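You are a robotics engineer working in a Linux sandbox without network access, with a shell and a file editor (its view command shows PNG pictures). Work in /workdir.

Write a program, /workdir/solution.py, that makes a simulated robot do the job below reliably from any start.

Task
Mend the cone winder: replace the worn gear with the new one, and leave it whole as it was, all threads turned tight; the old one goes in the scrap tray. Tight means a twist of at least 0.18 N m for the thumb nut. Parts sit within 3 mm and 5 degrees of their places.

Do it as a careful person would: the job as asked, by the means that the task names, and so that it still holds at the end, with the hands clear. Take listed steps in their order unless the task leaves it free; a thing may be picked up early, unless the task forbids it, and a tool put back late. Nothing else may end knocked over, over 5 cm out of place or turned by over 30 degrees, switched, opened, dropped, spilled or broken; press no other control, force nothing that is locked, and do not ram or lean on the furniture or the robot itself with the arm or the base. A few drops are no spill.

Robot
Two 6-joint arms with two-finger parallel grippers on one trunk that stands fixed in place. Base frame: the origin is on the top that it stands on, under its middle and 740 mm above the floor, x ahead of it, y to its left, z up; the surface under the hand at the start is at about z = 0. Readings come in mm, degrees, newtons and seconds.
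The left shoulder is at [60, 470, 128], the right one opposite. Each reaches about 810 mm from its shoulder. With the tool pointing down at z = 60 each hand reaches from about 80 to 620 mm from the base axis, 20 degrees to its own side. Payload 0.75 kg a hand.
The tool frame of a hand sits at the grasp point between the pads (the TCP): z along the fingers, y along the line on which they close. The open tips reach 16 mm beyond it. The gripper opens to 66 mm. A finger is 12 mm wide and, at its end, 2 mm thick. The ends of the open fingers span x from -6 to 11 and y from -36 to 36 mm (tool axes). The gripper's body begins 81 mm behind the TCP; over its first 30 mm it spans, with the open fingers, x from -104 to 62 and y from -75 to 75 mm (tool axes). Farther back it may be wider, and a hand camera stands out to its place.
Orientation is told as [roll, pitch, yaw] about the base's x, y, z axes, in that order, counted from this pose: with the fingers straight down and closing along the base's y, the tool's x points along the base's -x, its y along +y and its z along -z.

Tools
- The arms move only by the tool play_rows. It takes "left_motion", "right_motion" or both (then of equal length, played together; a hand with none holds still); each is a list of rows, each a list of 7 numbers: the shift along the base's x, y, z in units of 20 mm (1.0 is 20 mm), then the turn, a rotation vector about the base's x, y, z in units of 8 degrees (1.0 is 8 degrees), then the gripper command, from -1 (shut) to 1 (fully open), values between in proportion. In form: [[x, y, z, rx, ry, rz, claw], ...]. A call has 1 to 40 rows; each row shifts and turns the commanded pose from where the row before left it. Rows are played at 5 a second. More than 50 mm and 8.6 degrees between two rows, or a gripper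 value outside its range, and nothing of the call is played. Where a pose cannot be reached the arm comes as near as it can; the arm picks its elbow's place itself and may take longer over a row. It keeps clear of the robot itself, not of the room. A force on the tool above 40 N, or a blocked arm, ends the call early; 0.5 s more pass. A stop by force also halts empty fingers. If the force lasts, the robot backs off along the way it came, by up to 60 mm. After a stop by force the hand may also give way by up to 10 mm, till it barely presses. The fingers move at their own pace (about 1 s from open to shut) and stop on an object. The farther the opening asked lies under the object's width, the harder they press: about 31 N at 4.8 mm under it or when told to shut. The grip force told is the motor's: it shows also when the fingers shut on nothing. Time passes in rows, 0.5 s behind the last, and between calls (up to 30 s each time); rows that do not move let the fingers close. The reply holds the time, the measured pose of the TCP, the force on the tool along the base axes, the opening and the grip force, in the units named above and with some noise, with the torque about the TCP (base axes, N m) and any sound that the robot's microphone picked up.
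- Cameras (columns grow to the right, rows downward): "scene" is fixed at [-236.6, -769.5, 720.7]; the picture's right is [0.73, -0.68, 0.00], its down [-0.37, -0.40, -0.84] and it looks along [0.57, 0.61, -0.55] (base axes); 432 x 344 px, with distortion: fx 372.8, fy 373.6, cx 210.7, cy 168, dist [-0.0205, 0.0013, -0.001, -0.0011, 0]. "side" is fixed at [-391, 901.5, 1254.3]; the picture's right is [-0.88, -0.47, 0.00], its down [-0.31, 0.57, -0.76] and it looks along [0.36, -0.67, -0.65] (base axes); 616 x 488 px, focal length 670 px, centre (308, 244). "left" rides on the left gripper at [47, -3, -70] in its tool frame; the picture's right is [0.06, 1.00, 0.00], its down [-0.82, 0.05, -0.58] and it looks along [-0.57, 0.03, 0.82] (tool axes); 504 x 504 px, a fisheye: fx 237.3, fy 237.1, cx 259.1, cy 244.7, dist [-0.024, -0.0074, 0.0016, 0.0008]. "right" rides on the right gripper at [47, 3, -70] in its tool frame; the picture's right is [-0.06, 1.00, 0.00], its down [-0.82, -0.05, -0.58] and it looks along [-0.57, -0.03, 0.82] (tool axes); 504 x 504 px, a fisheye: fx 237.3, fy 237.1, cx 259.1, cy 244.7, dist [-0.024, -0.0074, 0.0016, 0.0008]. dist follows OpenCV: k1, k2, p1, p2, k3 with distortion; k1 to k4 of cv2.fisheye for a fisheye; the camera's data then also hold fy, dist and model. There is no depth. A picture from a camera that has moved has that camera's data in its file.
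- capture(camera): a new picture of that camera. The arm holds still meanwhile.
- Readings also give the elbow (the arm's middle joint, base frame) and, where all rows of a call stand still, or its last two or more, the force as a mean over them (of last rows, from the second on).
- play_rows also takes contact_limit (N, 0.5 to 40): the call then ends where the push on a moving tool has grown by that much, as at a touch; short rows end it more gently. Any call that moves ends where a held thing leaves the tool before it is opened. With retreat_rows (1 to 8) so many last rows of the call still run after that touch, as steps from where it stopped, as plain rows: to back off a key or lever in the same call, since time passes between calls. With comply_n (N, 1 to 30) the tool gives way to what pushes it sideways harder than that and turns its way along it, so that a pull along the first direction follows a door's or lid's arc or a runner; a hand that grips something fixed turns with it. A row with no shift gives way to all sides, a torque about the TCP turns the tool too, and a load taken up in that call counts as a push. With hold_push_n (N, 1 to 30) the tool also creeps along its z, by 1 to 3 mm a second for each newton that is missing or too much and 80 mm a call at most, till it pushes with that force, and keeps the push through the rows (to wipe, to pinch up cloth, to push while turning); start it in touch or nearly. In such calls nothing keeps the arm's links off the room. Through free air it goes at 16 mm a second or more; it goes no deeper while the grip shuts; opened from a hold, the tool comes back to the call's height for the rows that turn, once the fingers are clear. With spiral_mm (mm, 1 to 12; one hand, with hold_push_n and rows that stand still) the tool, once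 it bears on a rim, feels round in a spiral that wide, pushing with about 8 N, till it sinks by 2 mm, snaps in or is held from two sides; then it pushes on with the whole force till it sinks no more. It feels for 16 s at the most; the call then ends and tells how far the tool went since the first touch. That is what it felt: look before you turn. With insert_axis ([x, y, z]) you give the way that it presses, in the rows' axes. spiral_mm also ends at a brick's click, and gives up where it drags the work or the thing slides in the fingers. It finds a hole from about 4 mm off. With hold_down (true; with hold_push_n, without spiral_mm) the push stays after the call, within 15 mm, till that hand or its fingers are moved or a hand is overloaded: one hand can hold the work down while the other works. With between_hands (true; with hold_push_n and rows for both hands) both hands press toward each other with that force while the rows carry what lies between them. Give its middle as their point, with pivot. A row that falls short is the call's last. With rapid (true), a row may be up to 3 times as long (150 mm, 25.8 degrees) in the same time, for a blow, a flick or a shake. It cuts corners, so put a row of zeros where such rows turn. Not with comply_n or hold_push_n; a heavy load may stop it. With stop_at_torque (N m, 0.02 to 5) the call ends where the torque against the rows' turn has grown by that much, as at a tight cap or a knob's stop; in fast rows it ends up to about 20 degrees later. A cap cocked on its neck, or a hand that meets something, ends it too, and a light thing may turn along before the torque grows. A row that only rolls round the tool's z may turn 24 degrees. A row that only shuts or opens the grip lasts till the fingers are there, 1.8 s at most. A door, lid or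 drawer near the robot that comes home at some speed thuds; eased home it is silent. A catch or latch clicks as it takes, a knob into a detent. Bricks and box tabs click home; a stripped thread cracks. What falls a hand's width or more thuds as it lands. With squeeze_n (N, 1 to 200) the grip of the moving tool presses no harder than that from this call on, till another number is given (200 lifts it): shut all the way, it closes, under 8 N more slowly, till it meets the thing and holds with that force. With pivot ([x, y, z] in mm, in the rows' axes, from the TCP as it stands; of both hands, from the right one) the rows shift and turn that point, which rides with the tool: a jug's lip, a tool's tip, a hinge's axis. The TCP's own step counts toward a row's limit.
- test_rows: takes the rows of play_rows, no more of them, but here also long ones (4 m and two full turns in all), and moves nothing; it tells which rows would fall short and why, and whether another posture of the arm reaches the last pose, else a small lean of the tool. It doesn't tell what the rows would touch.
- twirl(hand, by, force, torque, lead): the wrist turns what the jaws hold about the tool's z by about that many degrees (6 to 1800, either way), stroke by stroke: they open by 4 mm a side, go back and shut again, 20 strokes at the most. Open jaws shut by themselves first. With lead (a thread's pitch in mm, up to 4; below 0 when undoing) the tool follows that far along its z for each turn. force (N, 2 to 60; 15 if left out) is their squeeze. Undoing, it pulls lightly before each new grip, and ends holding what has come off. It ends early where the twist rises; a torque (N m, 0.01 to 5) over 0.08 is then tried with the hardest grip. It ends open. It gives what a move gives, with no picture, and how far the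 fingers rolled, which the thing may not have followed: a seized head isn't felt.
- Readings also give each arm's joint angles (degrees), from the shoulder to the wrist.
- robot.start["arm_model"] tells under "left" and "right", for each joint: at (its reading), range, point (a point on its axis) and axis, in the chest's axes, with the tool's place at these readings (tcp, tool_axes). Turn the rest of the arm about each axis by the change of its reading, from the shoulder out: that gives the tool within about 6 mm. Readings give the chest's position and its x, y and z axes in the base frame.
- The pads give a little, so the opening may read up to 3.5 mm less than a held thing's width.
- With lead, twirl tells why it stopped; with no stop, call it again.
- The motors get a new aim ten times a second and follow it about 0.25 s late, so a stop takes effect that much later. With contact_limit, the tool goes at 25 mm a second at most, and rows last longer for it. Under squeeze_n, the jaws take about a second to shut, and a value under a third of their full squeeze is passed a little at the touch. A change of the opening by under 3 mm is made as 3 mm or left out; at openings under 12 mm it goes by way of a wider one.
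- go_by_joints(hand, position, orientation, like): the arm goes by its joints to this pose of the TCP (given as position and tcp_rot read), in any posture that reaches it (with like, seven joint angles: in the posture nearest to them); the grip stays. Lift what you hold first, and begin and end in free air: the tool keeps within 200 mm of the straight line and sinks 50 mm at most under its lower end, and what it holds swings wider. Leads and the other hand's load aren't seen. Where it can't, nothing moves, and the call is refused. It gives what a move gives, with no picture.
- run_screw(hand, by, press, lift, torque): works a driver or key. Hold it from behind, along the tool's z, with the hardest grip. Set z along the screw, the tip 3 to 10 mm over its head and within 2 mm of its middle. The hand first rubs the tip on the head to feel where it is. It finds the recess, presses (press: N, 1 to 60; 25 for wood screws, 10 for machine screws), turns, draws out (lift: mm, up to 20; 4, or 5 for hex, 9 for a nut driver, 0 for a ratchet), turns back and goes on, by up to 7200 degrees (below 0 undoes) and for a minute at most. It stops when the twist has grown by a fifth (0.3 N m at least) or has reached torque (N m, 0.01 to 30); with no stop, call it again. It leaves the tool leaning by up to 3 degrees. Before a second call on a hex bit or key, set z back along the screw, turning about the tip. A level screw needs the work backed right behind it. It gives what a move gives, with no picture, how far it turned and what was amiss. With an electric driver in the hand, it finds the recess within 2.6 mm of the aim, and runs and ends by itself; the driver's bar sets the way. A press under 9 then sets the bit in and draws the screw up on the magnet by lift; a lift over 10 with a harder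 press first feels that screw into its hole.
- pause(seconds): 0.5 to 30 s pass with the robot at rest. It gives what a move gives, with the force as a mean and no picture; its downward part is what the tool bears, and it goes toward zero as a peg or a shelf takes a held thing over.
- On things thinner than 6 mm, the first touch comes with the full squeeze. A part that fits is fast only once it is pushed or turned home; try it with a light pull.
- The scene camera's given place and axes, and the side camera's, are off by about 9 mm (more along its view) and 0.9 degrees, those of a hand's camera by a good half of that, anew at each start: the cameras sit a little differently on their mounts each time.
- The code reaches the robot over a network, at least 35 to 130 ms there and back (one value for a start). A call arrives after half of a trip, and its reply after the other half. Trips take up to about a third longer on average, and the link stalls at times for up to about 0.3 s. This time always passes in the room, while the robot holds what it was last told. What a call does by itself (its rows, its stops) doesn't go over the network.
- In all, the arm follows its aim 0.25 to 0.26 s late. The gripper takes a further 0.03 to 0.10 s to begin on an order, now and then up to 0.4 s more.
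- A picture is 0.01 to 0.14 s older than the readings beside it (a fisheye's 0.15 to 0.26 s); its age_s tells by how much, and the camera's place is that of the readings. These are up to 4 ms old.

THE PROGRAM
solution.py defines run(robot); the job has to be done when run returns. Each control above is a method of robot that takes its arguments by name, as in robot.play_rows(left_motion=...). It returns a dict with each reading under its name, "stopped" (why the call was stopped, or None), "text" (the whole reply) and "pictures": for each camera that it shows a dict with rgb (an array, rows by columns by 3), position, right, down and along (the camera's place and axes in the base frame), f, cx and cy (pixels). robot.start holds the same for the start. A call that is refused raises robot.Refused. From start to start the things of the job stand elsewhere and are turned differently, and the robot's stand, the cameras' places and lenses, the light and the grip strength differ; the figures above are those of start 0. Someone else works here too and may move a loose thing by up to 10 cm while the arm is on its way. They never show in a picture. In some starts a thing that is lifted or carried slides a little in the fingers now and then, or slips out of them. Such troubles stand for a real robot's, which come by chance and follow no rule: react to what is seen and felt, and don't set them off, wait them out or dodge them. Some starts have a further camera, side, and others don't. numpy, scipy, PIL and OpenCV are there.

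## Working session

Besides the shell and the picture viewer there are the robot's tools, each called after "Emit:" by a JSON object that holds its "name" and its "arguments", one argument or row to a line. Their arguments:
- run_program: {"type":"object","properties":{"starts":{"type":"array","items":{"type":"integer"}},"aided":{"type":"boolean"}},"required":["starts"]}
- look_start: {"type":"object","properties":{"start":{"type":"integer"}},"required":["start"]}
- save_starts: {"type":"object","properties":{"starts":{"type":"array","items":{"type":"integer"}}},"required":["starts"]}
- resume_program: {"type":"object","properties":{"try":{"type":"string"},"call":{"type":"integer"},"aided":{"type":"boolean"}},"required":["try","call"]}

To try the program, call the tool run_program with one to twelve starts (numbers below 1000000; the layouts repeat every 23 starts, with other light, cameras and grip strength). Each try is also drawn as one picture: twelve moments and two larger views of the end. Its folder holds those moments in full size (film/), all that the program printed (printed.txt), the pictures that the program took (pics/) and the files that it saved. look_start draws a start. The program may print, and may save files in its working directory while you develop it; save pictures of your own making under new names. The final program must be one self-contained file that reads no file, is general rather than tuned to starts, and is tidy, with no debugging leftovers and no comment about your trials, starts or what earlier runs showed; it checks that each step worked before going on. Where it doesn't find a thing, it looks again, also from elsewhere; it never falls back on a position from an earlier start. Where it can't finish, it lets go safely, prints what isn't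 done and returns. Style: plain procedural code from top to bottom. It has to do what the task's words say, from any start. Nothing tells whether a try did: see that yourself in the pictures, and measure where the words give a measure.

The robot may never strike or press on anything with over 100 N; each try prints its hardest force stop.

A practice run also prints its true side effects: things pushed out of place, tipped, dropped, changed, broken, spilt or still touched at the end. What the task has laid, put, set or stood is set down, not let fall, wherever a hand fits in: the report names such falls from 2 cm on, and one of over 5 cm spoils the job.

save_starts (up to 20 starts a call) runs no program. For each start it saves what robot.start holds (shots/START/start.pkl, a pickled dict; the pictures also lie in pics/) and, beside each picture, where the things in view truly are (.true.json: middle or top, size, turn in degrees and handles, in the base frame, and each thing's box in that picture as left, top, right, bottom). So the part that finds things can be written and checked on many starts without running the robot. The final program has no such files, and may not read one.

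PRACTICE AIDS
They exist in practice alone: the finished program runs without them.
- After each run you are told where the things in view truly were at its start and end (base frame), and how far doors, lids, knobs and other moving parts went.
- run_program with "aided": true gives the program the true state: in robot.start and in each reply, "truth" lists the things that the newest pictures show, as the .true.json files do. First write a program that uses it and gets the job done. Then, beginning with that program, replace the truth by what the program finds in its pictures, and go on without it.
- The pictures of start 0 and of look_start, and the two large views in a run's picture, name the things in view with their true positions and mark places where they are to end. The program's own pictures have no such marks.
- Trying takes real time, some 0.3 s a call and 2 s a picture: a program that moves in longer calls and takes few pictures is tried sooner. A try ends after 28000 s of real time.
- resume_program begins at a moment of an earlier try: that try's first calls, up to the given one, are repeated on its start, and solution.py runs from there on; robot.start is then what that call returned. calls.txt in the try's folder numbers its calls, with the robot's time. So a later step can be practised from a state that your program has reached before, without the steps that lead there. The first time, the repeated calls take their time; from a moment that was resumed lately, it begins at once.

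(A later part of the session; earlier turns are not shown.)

```bash
cd /workdir && cat dev/p1_vision.py dev/p2_shapes.py
```

```text
"""Mends the cone winder: takes off its head, crank, thumb nut and bridge, puts the worn gear in the scrap tray, fits
the new gear and builds the winder up again.

The arms' readings are off, so outlines of the known shapes are fitted to the hand cameras' pictures. That tells where
the hands truly are, where the parts lie and how they sit in the fingers. The steps are listed at the end of the file.
"""
import time
from collections import namedtuple

import cv2
import numpy as np
from scipy.spatial.transform import Rotation

# ---------------------------------------------------------------- poses (4 x 4, mm and degrees)

Y, Z = np.eye(3)[1:]


def pose(shift=(0, 0, 0), turn=(0, 0, 0)):
    T = np.eye(4)
    T[:3, :3] = Rotation.from_rotvec(np.array(turn, float), degrees=True).as_matrix()
    T[:3, 3] = shift
    return T


def inv(T):
    return np.linalg.inv(T)


def apply(T, points):
    return np.asarray(points, float) @ T[:3, :3].T + T[:3, 3]


def turn_of(T):
    return Rotation.from_matrix(T[:3, :3]).as_rotvec(degrees=True)


def gap(A, B):
    """The shift and the turn, in the common frame's axes, that take pose A to pose B."""
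    return np.r_[B[:3, 3] - A[:3, 3], turn_of(B @ inv(A))]


def moved(T, step):
    """Pose T shifted by step[:3] and turned about its own origin by step[3:], in the outer frame's axes."""
    out = pose(turn=step[3:]) @ T if len(step) > 3 else T.copy()
    out[:3, 3] = T[:3, 3] + step[:3]
    return out


def lowest(T, points):
    return apply(T, points)[:, 2].min()


def raised(T, height):
    return moved(T, height * Z)


def angle_between(a, b):
    return float(np.degrees(np.arctan2(size(np.cross(a, b)), a @ b)))


def wrapped(angle):
    return (angle + 180) % 360 - 180


def size(v):
    return float(np.linalg.norm(v))


def unit(v):
    return v / (np.linalg.norm(v, axis=-1, keepdims=True) + 1e-12)


# ---------------------------------------------------------------- the fisheye cameras


def camera_pose(pic):
    T = np.eye(4)
    u, _, v = np.linalg.svd(np.stack([pic["right"], pic["down"], pic["along"]], 1))
    T[:3, :3], T[:3, 3] = u @ v, pic["position"]
    return T


def lens(pic, angle):
    k, a = pic["dist"], angle * angle
    return 1 + a * (k[0] + a * (k[1] + a * (k[2] + a * k[3])))


def project(pic, points):
    off = np.hypot(points[..., 0], points[..., 1]) + 1e-9
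    angle = np.arctan2(off, points[..., 2])
    scale = angle * lens(pic, angle) / off
    return points[..., :2] * scale[..., None] * [pic["f"], pic["fy"]] + [pic["cx"], pic["cy"]]


def rays(pic, pixels):
    flat = (np.asarray(pixels, float) - [pic["cx"], pic["cy"]]) / [pic["f"], pic["fy"]]
    off = np.linalg.norm(flat, axis=-1) + 1e-9
    angle = off
    for _ in range(5):
        angle = off / lens(pic, angle)
    return np.concatenate([flat * (np.sin(angle) / off)[..., None], np.cos(angle)[..., None]], -1)


def in_view(pic, pixels, margin=8):
    rows, cols = pic["rgb"].shape[:2]
    u, v = pixels[..., 0], pixels[..., 1]
    inside = (u > margin) & (v > margin) & (u < cols - margin) & (v < rows - margin)
    return inside & (np.hypot(u - pic["cx"], v - pic["cy"]) < 252 - margin)


def sample(image, pixels):
    pixels = np.ascontiguousarray(pixels, np.float32)
    return cv2.remap(image, pixels[..., 0], pixels[..., 1], cv2.INTER_CUBIC, borderMode=cv2.BORDER_REPLICATE)


# ---------------------------------------------------------------- shapes: every thing is a list of convex solids

PAINTS = {
    "wood": (205, 170, 115), "mat": (135, 146, 150), "teal": (45, 110, 112), "black": (52, 51, 54),
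    "yellow": (180, 145, 60), "steel": (185, 182, 178), "brass": (185, 155, 70), "cream": (228, 218, 190),
    "shade": (85, 90, 90), "red": (190, 58, 55), "white": (240, 240, 236), "finger": (55, 55, 56), "hole": (40, 38, 36),
}
PAINT_NUMBER = {name: number for number, name in enumerate(PAINTS)}


def solid(paint, rings, step=2.5, trust=1.0):
    """A convex solid through rings of corners (bottom to top, anticlockwise), with points along its edges."""
    V = np.array(rings, float)
    N = np.roll(V, -1, 1)
    side = unit(np.cross(N[1:] - V[:-1], V[1:] - N[:-1]))
    cap = unit(np.cross(V, N).sum(1))
    faces = np.concatenate([np.broadcast_to(-cap[0], V[:1].shape), side, np.broadcast_to(cap[-1], V[:1].shape)])
    start = np.r_[V.reshape(-1, 3), V[:-1].reshape(-1, 3)]
    span = np.r_[(N - V).reshape(-1, 3), (V[1:] - V[:-1]).reshape(-1, 3)]
    one = np.r_[faces[:-1].reshape(-1, 3), side.reshape(-1, 3)]
    two = np.r_[faces[1:].reshape(-1, 3), np.roll(side, 1, 1).reshape(-1, 3)]
    counts = np.maximum(1, np.round(np.linalg.norm(span, axis=1) / step)).astype(int)
    edge = np.repeat(np.arange(len(span)), counts)
    share = (np.arange(len(edge)) - np.repeat(np.cumsum(counts) - counts, counts) + 0.5) / counts[edge]
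    corners = V.reshape(-1, 3)
    normals = np.r_[side.reshape(-1, 3), -cap[:1], cap[-1:]]
    middle = (corners.min(0) + corners.max(0)) / 2
    return {
        "paint": PAINT_NUMBER[paint], "trust": trust, "corners": corners, "normals": normals,
        "offsets": (corners @ normals.T).max(0), "middle": middle,
        "radius": np.linalg.norm(corners - middle, axis=1).max(), "edge": edge, "share": share,
        "points": start[edge] + span[edge] * share[:, None], "along": unit(span)[edge],
        "one": one[edge], "two": two[edge],
    }


def turned(paint, profile, y=0.0, sides=32, **more):
    """A solid of revolution from (radius, height) pairs."""
    a = np.arange(sides) * 2 * np.pi / sides
    return solid(paint, [np.c_[r * np.cos(a), y + r * np.sin(a), np.full(sides, z)] for r, z in profile], **more)


def slab(paint, middle, half, corner, levels, **more):
    """A block with rounded upright edges; levels are (inset, height) pairs."""
    rings = []
    for inset, z in levels:
        ring = []
        for quarter, signs in enumerate([(1, 1), (-1, 1), (-1, -1), (1, -1)]):
            for a in np.linspace(0, np.pi / 2, 6 if corner > 3 else 2) + quarter * np.pi / 2:
                bend = max(corner - inset, 0.05)
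                xy = np.array(signs) * (np.array(half) - inset - bend) + bend * np.array([np.cos(a), np.sin(a)])
                ring.append([*(xy + middle), z])
        rings.append(ring)
    return solid(paint, rings, **more)


def filling(solids, step=4.0):
    """Points along the edges of these solids and all through them."""
    points = []
    for s in solids:
        ends = zip(s["corners"].min(0), s["corners"].max(0))
        axes = [np.linspace(low, high, int((high - low) / step) + 2) for low, high in ends]
        grid = np.stack(np.meshgrid(*axes), -1).reshape(-1, 3)
        points += [s["points"][::3], grid[(grid @ s["normals"].T < s["offsets"] + 0.1).all(1)]]
    return np.concatenate(points)


def cast(scene, directions):
    """For rays from the camera: the distance to the first solid that each meets, its paint and its thing's name.

    A scene holds, under each thing's name, its solids and its pose in the camera's frame.
    """
    depth = np.full(len(directions), 1e6)
    paint = np.full(len(directions), PAINT_NUMBER["wood"])
    thing = np.full(len(directions), "table", object)
    for name, (solids, T) in scene.items():
        eye, local = inv(T)[:3, 3], directions @ T[:3, :3]
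        for s in solids:
            to = s["middle"] - eye
            near = np.flatnonzero((local @ to) ** 2 >= to @ to - s["radius"] ** 2)
            if not len(near):
                continue
            slope = local[near] @ s["normals"].T
            reach = (s["offsets"] - s["normals"] @ eye) / np.where(np.abs(slope) < 1e-9, 1e-9, slope)
            enter = np.where(slope < 0, reach, 0).max(1)
            leave = np.where(slope >= 0, reach, 1e6).min(1)
            hit = (enter < leave) & (enter > 0) & (enter < depth[near])
            depth[near[hit]], paint[near[hit]], thing[near[hit]] = enter[hit], s["paint"], name
    return depth, paint, thing


# ---------------------------------------------------------------- fitting shapes to the edges in a picture


def tones(rgb):
    """Colours as brightness and two hue contrasts, on a scale where shading counts little."""
    c = np.log(np.maximum(np.asarray(rgb, np.float32), 0) + 12)
    r, g, b = c[..., 0], c[..., 1], c[..., 2]
    return np.stack([0.45 * (r + g + b) / 3, r - g, 0.8 * (g - b)], -1)


PAINT_TONES = tones(list(PAINTS.values()))


def outline(pic, scene, names, clear=2.5):
    """Points on the visible outline of these things, with the change of colour expected across it."""
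    rows = [np.zeros((0, 15))]
    for number, name in enumerate(names):
        solids, T = scene[name]
        eye = inv(T)[:3, 3]
        for s in solids:
            to_eye = eye - s["points"]
            rim = (((to_eye * s["one"]).sum(1) > 0) != ((to_eye * s["two"]).sum(1) > 0)) & (s["trust"] > 0)
            rows.append(np.c_[s["points"][rim], apply(T, s["points"][rim]), s["along"][rim] @ T[:3, :3].T,
                              (s["one"] + s["two"])[rim] @ T[:3, :3].T,
                              np.tile([s["paint"], s["trust"], number], (rim.sum(), 1))])
    table = np.concatenate(rows)
    table = table[in_view(pic, project(pic, table[:, 3:6]))]
    seen, owner = table[:, 3:6], table[:, 14].astype(int)
    pixels = project(pic, seen)
    way = unit(project(pic, seen + 0.1 * table[:, 6:9]) - pixels)
    normal = np.c_[way[:, 1], -way[:, 0]]
    normal *= np.sign(((project(pic, seen + 0.1 * table[:, 9:12]) - pixels) * normal).sum(1))[:, None]
    probes = pixels + np.array([-clear, -0.5, 0.5, clear])[:, None, None] * normal
    depth, paint, thing = [a.reshape(4, -1) for a in cast(scene, rays(pic, probes).reshape(-1, 3))]
    change = PAINT_TONES[paint[2]] - PAINT_TONES[paint[1]]
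    good = (thing[1] == np.array(names, object)[owner]) & (paint[1] == table[:, 12])
    good &= (paint[0] == paint[1]) & (paint[2] == paint[3])
    good &= (depth[2] > np.linalg.norm(seen, axis=1) - 3) & (np.linalg.norm(change, axis=1) > 0.07)
    return {"points": table[good, :3], "pixels": pixels[good], "normal": normal[good], "change": change[good],
            "trust": table[good, 13], "owner": owner[good], "scale": pic["f"] / np.linalg.norm(seen[good], axis=1),
            "shiny": (paint[1:3, good] == PAINT_NUMBER["brass"]).any(0)}


def find_edges(pic, edge, reach):
    """How far along its normal each outline point finds the expected edge, and how clear that edge is (0 to 1)."""
    steps = np.arange(-reach - 3, reach + 3.01, 0.5)
    profile = sample(pic["image"], edge["pixels"][:, None] + steps[None, :, None] * edge["normal"][:, None])
    strength = np.linalg.norm(edge["change"], axis=1)
    tone = tones(profile)
    jump = (tone[:, 7:-3] + tone[:, 8:-2] - tone[:, 3:-7] - tone[:, 2:-8])[:, 1:-1] / 2
    along = (jump * unit(edge["change"])[:, None]).sum(2)
    score = (along - 0.4 * np.sqrt(np.maximum((jump ** 2).sum(2) - along ** 2, 0))) / strength[:, None]
    if reach <= 3:  # brass mirrors what is around it, so any edge that is this near will do
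        score = np.maximum(score, 1.25 * edge["shiny"][:, None] * np.linalg.norm(jump, axis=2))
    best = (score * np.exp(-0.3 * (steps[6:-6] / reach) ** 2)).argmax(1)
    row = np.arange(len(best))
    clarity = np.clip(score[row, best] / 0.45, 0, 1) * (best > 0) * (best < score.shape[1] - 1)
    window = profile[row[:, None], best[:, None] + np.arange(13)]
    across = window[:, 9:11].mean(1) - window[:, 2:4].mean(1)
    grey = across.mean(1, keepdims=True)
    level = (window * (across - 0.6 * grey)[:, None]).sum(2)
    slope = np.maximum(level[:, 2:] - level[:, :-2], 0)[:, 1:-1]
    weight = np.maximum(slope - 0.5 * slope.max(1, keepdims=True), 0) + 1e-9
    offset = steps[best + 6] + (weight * np.linspace(-2, 2, 9)).sum(1) / weight.sum(1)
    return offset, np.where(clarity > 0.25, clarity, 0)


def fit(pic, scene, names, movers, reaches, vague=()):
    """Moves things of the scene till the outlines of those named lie on the picture's edges. Vague things count little.

    Each mover is (the things that move as one, the frame that they move in, how far they may be off in its axes).
    Returns the new scene, for each name how many points of its outline fit and how many it has, and the covariance
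    of the movers' free steps.
    """
    spread = np.concatenate([mover[2] for mover in movers]).astype(float)
    free, steps = np.flatnonzero(spread), np.zeros(len(spread))

    def scene_at(steps):
        out = dict(scene)
        for (things, frame, _), step in zip(movers, steps.reshape(-1, 6)):
            move = frame @ pose(step[:3], step[3:]) @ inv(frame)
            out.update({name: (out[name][0], move @ out[name][1]) for name in things})
        return out

    def misses(steps):
        now = scene_at(steps)
        T = np.array([now[name][1] for name in names])[edge["owner"]]
        seen = np.einsum("nij,nj->ni", T[:, :3, :3], edge["points"]) + T[:, :3, 3]
        return ((project(pic, seen) - goal) * edge["normal"]).sum(1)

    for reach in reaches:
        edge = outline(pic, scene_at(steps), names)
        if len(edge["points"]) < 8:
            return scene, {name: (0, 0) for name in names}, np.diag(spread[free] ** 2)
        edge["trust"] *= np.where([name in vague for name in names], 1.0 if reach > 4 else 0.03, 1.0)[edge["owner"]]
        offset, clarity = find_edges(pic, edge, reach)
        goal = edge["pixels"] + offset[:, None] * edge["normal"]
        miss = misses(steps)
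        J = np.transpose([misses(steps + 0.01 * e) - miss for e in np.eye(len(steps))[free]]) / 0.01
        for tolerance in np.maximum(reach * np.array([0.6, 0.4, 0.25, 0.15, 0.15]), 0.5):
            weight = edge["trust"] * clarity / (1 + (miss / tolerance) ** 2) ** 1.5 / (4 * tolerance) ** 2
            stiff = 1 / spread[free] ** 2
            doubt = inv(J.T @ (J * weight[:, None]) + np.diag(stiff))
            steps[free] -= doubt @ (J.T @ (weight * miss) + stiff * steps[free])
            miss = misses(steps)
    fitting = (np.abs(miss) < np.maximum(1.0, 0.55 * edge["scale"])) & (clarity > 0)
    quality = {name: (fitting[edge["owner"] == n].sum(), (edge["owner"] == n).sum()) for n, name in enumerate(names)}
    return scene_at(steps), quality, doubt


def tally(quality, *names):
    """How many points on the outlines of these things fit, and their share of all."""
    count, total = np.sum([quality[name] for name in names], axis=0)
    return int(count), float(count / max(total, 1))


# ---------------------------------------------------------------- the winder, its parts and the fingers
# The room's frame has its origin on the table under the winder's middle pin as it stands at first; y runs along the
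# row of gears towards the crank, z is up. A part's own frame has its origin on its axis, in its underside.

MAT_Z = 11.0
DRIVE_Y, SPINDLE_Y = 72.0, -50.0


def shaft_shape(y, gear_radius):
    return [turned("black", [(gear_radius, 32), (gear_radius, 40)], y, trust=0),
            turned("black", [(11, 40), (11, 56)], y),
            turned("black", [(5, 56), (5, 82.5)], y, trust=0),
            turned("steel", [(5.1, 82.5), (3.5, 84)], y, step=1)]


def gear_shape(paint, teeth=0):
    solids = [turned(paint, [(11, 8), (11, 24)])]
    solids += [turned("hole", [(4.2, z), (4.2, z + 0.05)], step=1) for z in (-0.05, 24)]
    if not teeth:
        return solids + [turned(paint, [(32.5, 0), (32.5, 8)], sides=64, trust=0.3)]
    tooth = np.array([(29, -2.2, 0), (34, -0.85, 0), (34, 0.85, 0), (29, 2.2, 0)])
    rings = [apply(pose(turn=(0, 0, angle)), tooth) for angle in np.arange(teeth) * 360 / teeth]
    solids += [solid(paint, [ring, ring + 8 * Z], step=2) for ring in rings]
    return solids + [turned(paint, [(29.5, 0), (29.5, 8)], sides=64, trust=0)]


def tray_shape(half, corner):
    floor = slab("red", (0, 0), (half, half), corner, [(1.5, 0), (0, 4)])
    outer = floor["corners"][24:][[0, 2, 3, 5] + 6 * np.arange(4)[:, None]].reshape(-1, 3)
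    inner = outer * (1 - 4 / half, 1 - 4 / half, 1)
    rings = np.stack([outer, np.roll(outer, -1, 0), np.roll(inner, -1, 0), inner], 1)
    return [floor] + [solid("red", [ring, ring + 18 * Z]) for ring in rings]


SHAPES = {
    "board": [slab("mat", (64.9, -80.0), (139.0, 359.2), 0.1, [(0, 10.6), (0, 10.9)], step=5)],
    "base": [slab("teal", (0, 20), (52, 121.4), 15, [(0, 16.4), (0.7, 27.9), (1.2, 29), (2.3, 29.5)]),
             slab("shade", (0, 20), (51.7, 121.1), 15, [(0, 12), (0, 16.4)], trust=0),
             slab("teal", (0, 127.5), (15.6, 6.6), 2, [(0, 30), (0, 56), (1, 57)]),
             slab("teal", (0, -87.5), (15.6, 6.6), 2, [(0, 30), (0, 56), (1, 57)]),
             turned("steel", [(3.9, 30), (3.9, 77), (3, 78)], trust=0),
             *shaft_shape(DRIVE_Y, 42), *shaft_shape(SPINDLE_Y, 20)],
    "worn gear": gear_shape("yellow"),
    "new gear": gear_shape("white"),
    "bridge": [slab("steel", (0, 20), (15, 116), 0.1, [(0, -0.2), (0, 10)]),
               *[turned("hole", [(r, z), (r, z + 0.05)], y, step=1)
                 for r, y in ((5.55, SPINDLE_Y), (4.7, 0), (5.55, DRIVE_Y)) for z in (-0.25, 10)]],
    "nut": [turned("brass", [(8.4, 0), (8.4, 5.2)]),
            turned("brass", [(12.9, 5.2), (13.4, 5.7), (13.4, 15.3), (12.4, 16.3)], sides=64),
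            *[turned("hole", [(4, z), (4, z + 0.05)], step=1, trust=0.3) for z in (-0.05, 16.3)]],
    "head": [turned("cream", [(22.5, 0), (23.2, 0.7), (23.2, 3), (22.5, 3.7)]),
             turned("cream", [(18.2, 3.7), (18.19, 15), (12.65, 65.3), (8.4, 70)])],
    "crank": [turned("red", [(12.3, 0), (13, 0.7), (13, 24.7), (12.3, 25.4)]),
              slab("red", (0, 23.3), (7.6, 23.3), 2, [(0, 18.1), (0, 23.7)]),
              turned("black", [(4.3, 24), (7.9, 32), (8.45, 49.7), (4.65, 54)], 38.1)],
    "tray": tray_shape(51.8, 11.5),
}
ROUND = ("worn gear", "new gear", "nut", "head")
TOOTHED = {"worn gear": gear_shape("yellow", 32), "new gear": gear_shape("white", 32)}
SEATS = {
    "worn gear": pose((0, 0, 32)), "new gear": pose((0, 0, 32)), "bridge": pose((0, 0, 57)), "nut": pose((0, 0, 67)),
    "head": pose((0, SPINDLE_Y, 69)), "crank": pose((0, DRIVE_Y, 69)),
}
CORNERS = {name: np.concatenate([s["corners"] for s in solids]) for name, solids in SHAPES.items()}
FILLINGS = {name: filling(SHAPES[name]) for name in [*SEATS, "tray"]}
ENTRIES = {"worn gear": 46, "new gear": 46, "bridge": 21, "nut": 11, "head": 15, "crank": 15}  # the pin's end over each seat
LOOSE = {"nut": 7.0, "head": 5.0, "crank": 3.0}  # how high over its seat a part rests when it is not made fast
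ALL_ROUND = range(0, 360, 20)
GEAR_RESTS = [((0, 0, 0), [0]), ((180, 0, 0), [0]), ((144, 0, 0), range(0, 360, 30))]
RESTS = {  # the tilts at which a part can lie, the upright one first, each with the turns that look different
    "worn gear": GEAR_RESTS, "new gear": GEAR_RESTS, "tray": [((0, 0, 0), range(0, 90, 10))],
    "bridge": [((0, 0, 0), range(0, 180, 6)), ((0, 90, 0), range(0, 180, 4))],
    "nut": [((0, 0, 0), [0]), ((180, 0, 0), [0]), ((90, 0, 0), range(0, 360, 30)), ((48, 0, 0), range(0, 360, 30))],
    "head": [((0, 0, 0), [0]), ((99.7, 0, 0), ALL_ROUND)],
    "crank": [((-29, 0, 0), ALL_ROUND), ((-10.7, 89.4, 0), ALL_ROUND), ((-10.7, -89.4, 0), ALL_ROUND)],
}
SURROUNDINGS = [  # the table, and the room to be left for the leaflet and the other things beyond the board
    slab("wood", (0, 0), (900, 900), 0.1, [(0, -50), (0, 0)], step=1e4),
    solid("white", [[(x, -650, z), (430, -650, z), (430, -195, z), (x, -195, z)]
                    for x, z in ((222, 0), (390, 275))], step=1e4),
    slab("white", (250, 450), (200, 148), 0.1, [(0, 0), (0, 122)], step=1e4),
]
TRUNK = [  # the robot's own foot and its pole, which leans back, in the base frame
    turned("black", [(48, 0), (48, 85)], sides=12, step=1e4),
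    solid("black", [[(x + 25 * a, 25 * b, z) for a, b in ((1, 1), (-1, 1), (-1, -1), (1, -1))]
                    for x, z in ((0, 85), (-130, 480))], step=1e4),
]


def finger_shape(width):
    """Both fingers and the gripper's body in the tool's frame. Only the tapered ends are exact."""
    solids = []
    for side in (1, -1):
        def ring(z, back, front, inner, outer):
            low, high = sorted([side * (width / 2 + inner), side * (width / 2 + outer)])
            return [[back, low, z], [front, low, z], [front, high, z], [back, high, z]]

        solids += [
            solid("finger", [ring(-24, -15.4, 16.5, 3.8, 19.2), ring(16, -1.35, 8.55, 0, 1.6)], step=1),
            solid("finger", [ring(-85, -38, 30, 6, 36), ring(-24, -15.4, 16.5, 3.8, 19.2)], step=10, trust=0),
            solid("finger", [ring(-55, 0, 31, 6, 32), ring(-42, 0, 33, 5, 30), ring(-33, 0, 26, 4.5, 26)], step=10, trust=0),
        ]
    body = slab("finger", (-32, 0), (72, 75), 0.1, [(0, -260), (0, -78)], step=1e3, trust=0)
    camera = slab("finger", (50, 0), (20, 25), 0.1, [(0, -95), (0, -55)], step=1e3, trust=0)
    return solids + [body, camera]
```

```bash
cd /workdir && cat dev/p3_arm.py
```

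```text
# ---------------------------------------------------------------- the arms

HANDS = ("left", "right")
DOWN = np.diag([-1.0, 1.0, -1.0, 1.0])
JOINTS = [0, 1, 3, 4, 5, 6]
POSTURES = np.array([[-90, -90, 22, -80, 10, -180], [180, 120, 170, 80, 170, 180]])  # the joint angles that are used
ELBOW_UP = np.array([60.0, 25, 70, 0, 85, 60])
STIFFNESS = np.array([2.6, 5.0, 6.0, 0.9, 1.4, 0.4])  # N m for each degree more

session = {}  # the robot, its last reply and what has been learnt so far
arms = {}
parts = {}  # for each thing whose place is known: what it is on, and its pose on that


class Unfinished(Exception):
    """A step of the job could not be done."""


class Mishap(Unfinished):
    """A step went wrong in a way that another attempt may mend."""


def down(position, yaw=0.0, pitch=0.0):
    """The pose of a hand that points down."""
    return pose(position, (0, 0, yaw)) @ pose(turn=(0, pitch, 0)) @ DOWN


def reading(hand, name):
    return np.array(session["reply"][f"{hand}_{name}"], float)


def read_pose(hand):
    T = pose(reading(hand, "position"))
    T[:3, :3] = Rotation.from_euler("xyz", reading(hand, "tcp_rot"), degrees=True).as_matrix()
    return T @ DOWN


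def chain(hand, q):
    """The tool's pose at these joint angles, and how it changes with each."""
    arm, T, axes, points = arms[hand], np.eye(4), [], []
    turns = Rotation.from_rotvec(arm["axes"] * (q - arm["at"])[:, None], degrees=True).as_matrix()
    for axis, point, R in zip(arm["axes"], arm["points"], turns):
        axes.append(T[:3, :3] @ axis)
        points.append(apply(T, point))
        T = T @ np.r_[np.c_[R, point - R @ point], [[0, 0, 0, 1]]]
    T = T @ arm["tool"]
    return T, np.r_[np.radians(np.cross(axes, T[:3, 3] - points)).T, np.transpose(axes)]


def solve(hand, goal, q, damping=0.02):
    """The joint angles near q that bring the tool to the goal."""
    weights = np.array([1, 1, 1, 3, 3, 3.0])
    for _ in range(12):
        T, J = chain(hand, q)
        J = J * weights[:, None]
        step = np.linalg.solve(J.T @ J + damping * np.eye(6), J.T @ (gap(T, goal) * weights))
        q = q + step / max(1.0, np.abs(step).max() / 15)
        if np.abs(step).max() < 0.003:
            break
    return q


def set_up_arm(hand):
    start = session["reply"]
    model, chest = start["arm_model"][hand], np.array(start["chest position"])
    tool = pose(chest + model["tcp"])
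    tool[:3, :3] = Rotation.from_matrix(np.transpose(model["tool_axes"])).as_matrix()
    at, mount = np.array(model["at"])[JOINTS], inv(read_pose(hand)) @ camera_pose(start["pictures"][hand])
    arms[hand] = {
        "range": np.clip(np.array(model["range"])[JOINTS].T + [[3], [-3]], *POSTURES),
        "at": at, "axes": unit(np.array(model["axis"])[JOINTS]), "points": np.array(model["point"])[JOINTS] + chest,
        "tool": tool, "q": at, "aim": at.copy(), "rows": 0, "claw": 1.0, "lessons": np.zeros(6),
        "sag": np.array([0, 0, -0.4, 0, 0, 0.1]), "friction": np.array([0.15, 0.3, 0.42, 0.15, 0.18, 0.2]),
        "spin": np.sign(np.array(model["axis"][-1]) @ tool[:3, 2]),
        "mount": mount, "given mount": mount, "finger mount": mount,
    }


def use(tool, **arguments):
    """Calls one of the robot's tools and takes in the readings."""
    session["reply"] = getattr(session["robot"], tool)(**arguments)
    session["snaps"] += "snap" in session["reply"]["text"]
    for hand in HANDS:
        arms[hand]["q"] = solve(hand, read_pose(hand), reading(hand, "joint angles")[JOINTS])
    return session["reply"]


def pose_at(hand, q):
    """Where in the room the hand truly is when its joints read q."""
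    return arms[hand]["frame"] @ chain(hand, q + arms[hand]["offsets"])[0]


def hand_pose(hand):
    return pose_at(hand, arms[hand]["q"])


def joints_for(hand, goal, near):
    arm = arms[hand]
    return solve(hand, inv(arm["frame"]) @ goal, near + arm["offsets"]) - arm["offsets"]


def posture(hand, goal):
    """The joint angles for a pose in the room with the elbow up, or None where the arm has none."""
    arm, q = arms[hand], ELBOW_UP.copy()
    for _ in range(2):
        seen = (inv(pose_at(hand, q)) @ goal)[:3, 0]
        q[5] = wrapped(q[5] + arm["spin"] * np.degrees(np.arctan2(seen[1], seen[0])))
        q = joints_for(hand, goal, q)
    q[5] = wrapped(q[5])
    miss = gap(pose_at(hand, q), goal)
    return q if size(miss) < 0.5 and (q > arm["range"][0]).all() and (q < arm["range"][1]).all() else None


def row_of(hand, step):
    return [*(np.array(step[:3]) / 20), *(np.array(step[3:]) / 8), arms[hand]["claw"]]


def play(hand, rows, **options):
    for first in range(0, len(rows), 40):
        reply = use("play_rows", **{hand + "_motion": np.array(rows[first:first + 40], float).tolist()}, **options)
        if reply["stopped"] or "out of reach" in reply["text"]:
            return reply["stopped"] or "out of reach"
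    return None


def leads(hand, q):
    """By how many degrees each joint's aim has to lead it: to bear the arm's weight, and to overcome its friction."""
    load = abs(np.degrees(chain(hand, q)[1][2, 1])) * np.eye(6)[1]
    return arms[hand]["sag"] - 0.003 * load, arms[hand]["friction"] + 0.0018 * load


def aim_at(hand, aims, most=8.4, **options):
    """Sends the joints' aims through these angles. Returns why the arm was stopped, if it was."""
    arm, rows = arms[hand], []
    poses = [chain(hand, aim)[0] for aim in [arm["aim"], *aims]]
    for before, after in zip(poses, poses[1:]):
        step = gap(before, after)
        pieces = int(max(size(step[:3]) / 48, size(step[3:]) / most)) + 1
        rows += [row_of(hand, step / pieces)] * pieces
    stopped = play(hand, rows, **options)
    arm["aim"], arm["rows"] = (arm["q"], np.inf) if stopped else (aims[-1], arm["rows"] + len(rows))
    return stopped


def steer(hand, path, free=True, force=(0, 0, 0), **options):
    """Takes the arm through these joint angles, one set a row, building up this force (N) along the way.

    A joint that is to move is led by its friction, one that is to stand is not. Moves in free air teach the leads.
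    """
    arm, aims = arms[hand], []
    first, mark, heading = arm["q"], arm["q"], np.zeros(6)
    torques = np.degrees(chain(hand, first + arm["offsets"])[1][:3]).T @ (np.array(force) @ arm["frame"][:3, :3]) / 1000
    for number, q in enumerate(path):
        going = np.abs(q - mark) > 0.08
        heading, mark = np.where(going, np.sign(q - mark), heading), np.where(going, q, mark)
        sag, friction = leads(hand, q)
        aims.append(q + sag + heading * friction + torques / STIFFNESS * (number + 1) / len(path))
    stopped = aim_at(hand, aims, **options)
    if free and not stopped:
        telling = heading * (path[-1] - [first, *path][max(len(path) - 3, 0)]) > 0.6
        arm["lessons"] += telling
        lesson = telling * np.clip(path[-1] - arm["q"], -0.7, 0.7) * np.maximum(0.1, 1 / (arm["lessons"] + 3))
        arm["sag"], arm["friction"] = arm["sag"] + lesson, np.maximum(arm["friction"] + 0.3 * heading * lesson, 0.05)
    return stopped


def follow(hand, poses, **options):
    check_hold(hand)
    path = [arms[hand]["q"]]
    for goal in poses:
        path.append(joints_for(hand, goal, path[-1]))
        if size(gap(pose_at(hand, path[-1]), goal)) > 2 or abs(path[-1][5]) > 174:
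            raise Mishap(f"the way is out of the {hand} arm's reach")
    return steer(hand, path[1:], **options)


def line(hand, start, goal, speed):
    """Poses along the straight way, at most speed mm apart and closer at both ends. The wrist keeps to its range."""
    step, rolls = gap(start, goal), np.zeros(2)
    if size(step[3:]) > 8:
        ends = [posture(hand, T) for T in (start, goal)]
        rolls = arms[hand]["spin"] * np.array([arms[hand]["q"][5] if q is None else q[5] for q in ends])
        start = start @ pose(turn=-rolls[0] * Z)
        step = gap(start, goal @ pose(turn=-rolls[1] * Z))
    count = max(size(step[:3]) / speed, (size(step[3:]) + abs(rolls[1] - rolls[0])) / 6)
    if count <= 1:
        return [goal]
    share = np.linspace(0, 1, int(np.ceil(1.25 * count)) + 2)[1:]
    share -= 0.25 * np.sin(2 * np.pi * share) / (2 * np.pi)
    return [moved(start, step * s) @ pose(turn=(rolls[0] + s * (rolls[1] - rolls[0])) * Z) for s in share]


def go(hand, *goals, speed=28.0):
    """Moves through free air, by way of each goal in turn."""
    path, start = [], hand_pose(hand)
    for goal in goals:
        path += line(hand, start, goal, speed)
        start = goal
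    stopped = follow(hand, path)
    if stopped:
        raise Mishap(f"the {hand} arm was stopped on its way ({stopped})")


def levers(hand, at):
    """Where a point of the tool's frame is, and how each joint shifts it and turns the tool, for each degree."""
    arm = arms[hand]
    T, J = chain(hand, arm["q"] + arm["offsets"])
    R = arm["frame"][:3, :3]
    swings = np.cross(np.radians(J[3:].T), T[:3, :3] @ at).T
    return apply(arm["frame"] @ T, at), np.r_[R @ (J[:3] + swings), R @ J[3:]]


def sink(hand, depth):
    """Lowers the hand by the shoulder alone. Friction locks the other joints, so it does not stray sideways."""
    arm, step = arms[hand], -depth / levers(hand, np.zeros(3))[1][2, 1]
    sag, friction = leads(hand, arm["q"])
    aims = np.tile(arm["aim"], (int(abs(depth) / 2.5) + 2, 1))
    aims[:, 1] = arm["q"][1] + sag[1] + np.sign(step) * friction[1] + np.linspace(0, step, len(aims) + 1)[1:]
    stopped = aim_at(hand, aims)
    if stopped:
        raise Mishap(f"the {hand} arm was stopped ({stopped})")


def trim(hand, goal, at, short=0.0, across=0.45, along=1.3, about=1.5):
    """Brings a point of the tool's frame to its place at the goal, or so many mm short of it on the shoulder's arc.

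    The shoulder sets the height and the wrist the rest. The joints stick and then jump by a mm or more, so a joint
    that is a little off backs away and comes again, till the point is near enough.
    """
    arm, used, back_off = arms[hand], [1, 3, 4, 5], np.array([0, 0.8, 0, 0.8, 0.9, 1.0])
    planned, idle = joints_for(hand, goal, arm["q"]), back_off == 0
    for attempt in range(24):
        point, J = levers(hand, at)
        miss = np.r_[apply(goal, at) - point, gap(hand_pose(hand), goal)[5]]
        step = np.zeros(6)
        step[used] = np.linalg.solve(J[np.ix_([0, 1, 2, 5], used)], miss)
        step[1] += short / J[2, 1]
        errors = np.linalg.norm(J[:3], axis=0) * np.abs(step) / (1 + 0.04 * attempt)
        astray, askew = size(errors[3:5]) > across, abs(miss[3]) / (1 + 0.04 * attempt) > about
        wanted = np.r_[0, errors[1] > along, 0, astray & (errors[3:5] > 0.6 * across), askew]
        if attempt and not wanted.any():
            log("trim", attempt, errors[[1, 3, 4]], miss)
            return
        target, heading = np.where(idle, planned, arm["q"] + wanted * step), wanted * np.sign(step)
        near = heading * (np.abs(step) < back_off)
        if near[1]:
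            heading[1] = near[1] = np.sign(-J[2, 1])
        sag, friction = leads(hand, target)
        before, there = target + sag - near * (back_off + friction), target + sag + heading * friction
        stopped = aim_at(hand, [before, before, there, there] * int(wanted.any()) + [target + sag])
        if stopped:
            raise Mishap(f"the {hand} arm was stopped ({stopped})")
        arm["sag"] += (0.15 * wanted + 0.08 * idle) * np.clip(target - arm["q"], -0.5, 0.5)
    log("trim failed", errors, miss)


def arrive(hand, goal, at, short=0.0, **limits):
    """Comes down on a pose from just above it, finely."""
    q = joints_for(hand, goal, arms[hand]["q"])
    q[1] += (short + 6) / levers(hand, at)[1][2, 1]
    above = pose_at(hand, q)
    if hand_pose(hand)[2, 3] > above[2, 3] + 14:
        go(hand, raised(above, 9), speed=16)
    for _ in range(3):
        go(hand, above, speed=5)
        miss = gap(hand_pose(hand), above)
        if size(miss[:2]) < 3 and size(miss[3:]) < 1.2:
            break
    trim(hand, goal, at, short, **limits)


def set_opening(hand, width):
    arms[hand]["claw"] = float(np.clip(width / 33 - 1, -1, 1))
    play(hand, [row_of(hand, np.zeros(6))])
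    return float(reading(hand, "width"))


def swing(hand, goal):
    """Goes through free air by the joints. After that the commanded pose is known exactly."""
    arm = arms[hand]
    q = joints_for(hand, goal, arm["q"])
    aim = q + leads(hand, q)[0]
    T = chain(hand, aim)[0]
    orientation = Rotation.from_matrix((T @ DOWN)[:3, :3]).as_euler("xyz", degrees=True)
    use("go_by_joints", hand=hand, position=T[:3, 3].tolist(), orientation=orientation.tolist(),
        like=np.insert(aim, 2, 0).tolist())
    arm["aim"], arm["rows"] = aim, 0


def relax(hand):
    """Lets the arm rest where it is, pushing on nothing."""
    steer(hand, [arms[hand]["q"]], free=False)


def roll(hand, angle, speed=20.0, **options):
    """Turns the wrist's last joint alone; above 0 is clockwise, seen from behind the hand."""
    arm = arms[hand]
    turns = np.linspace(0, arm["spin"] * angle, int(np.ceil(abs(angle) / speed)) + 1)[1:]
    return aim_at(hand, [arm["aim"] + turn * np.eye(6)[5] for turn in turns], 24, **options)


def twist(hand, angle, centre, **options):
    """Like roll, but about a line through this point of the tool's frame, which the wrist keeps in its place."""
    arm, (point, J), aims = arms[hand], levers(hand, centre), []
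    for turn in np.linspace(0, arm["spin"] * angle, int(np.ceil(abs(angle) / 8.25)) + 1)[1:]:
        step = turn * np.eye(6)[5]
        step[3:5] = np.linalg.solve(J[:2, 3:5], (point - apply(pose_at(hand, arm["q"] + step), centre))[:2])
        aims.append(arm["aim"] + step)
    return aim_at(hand, aims, **options)
```

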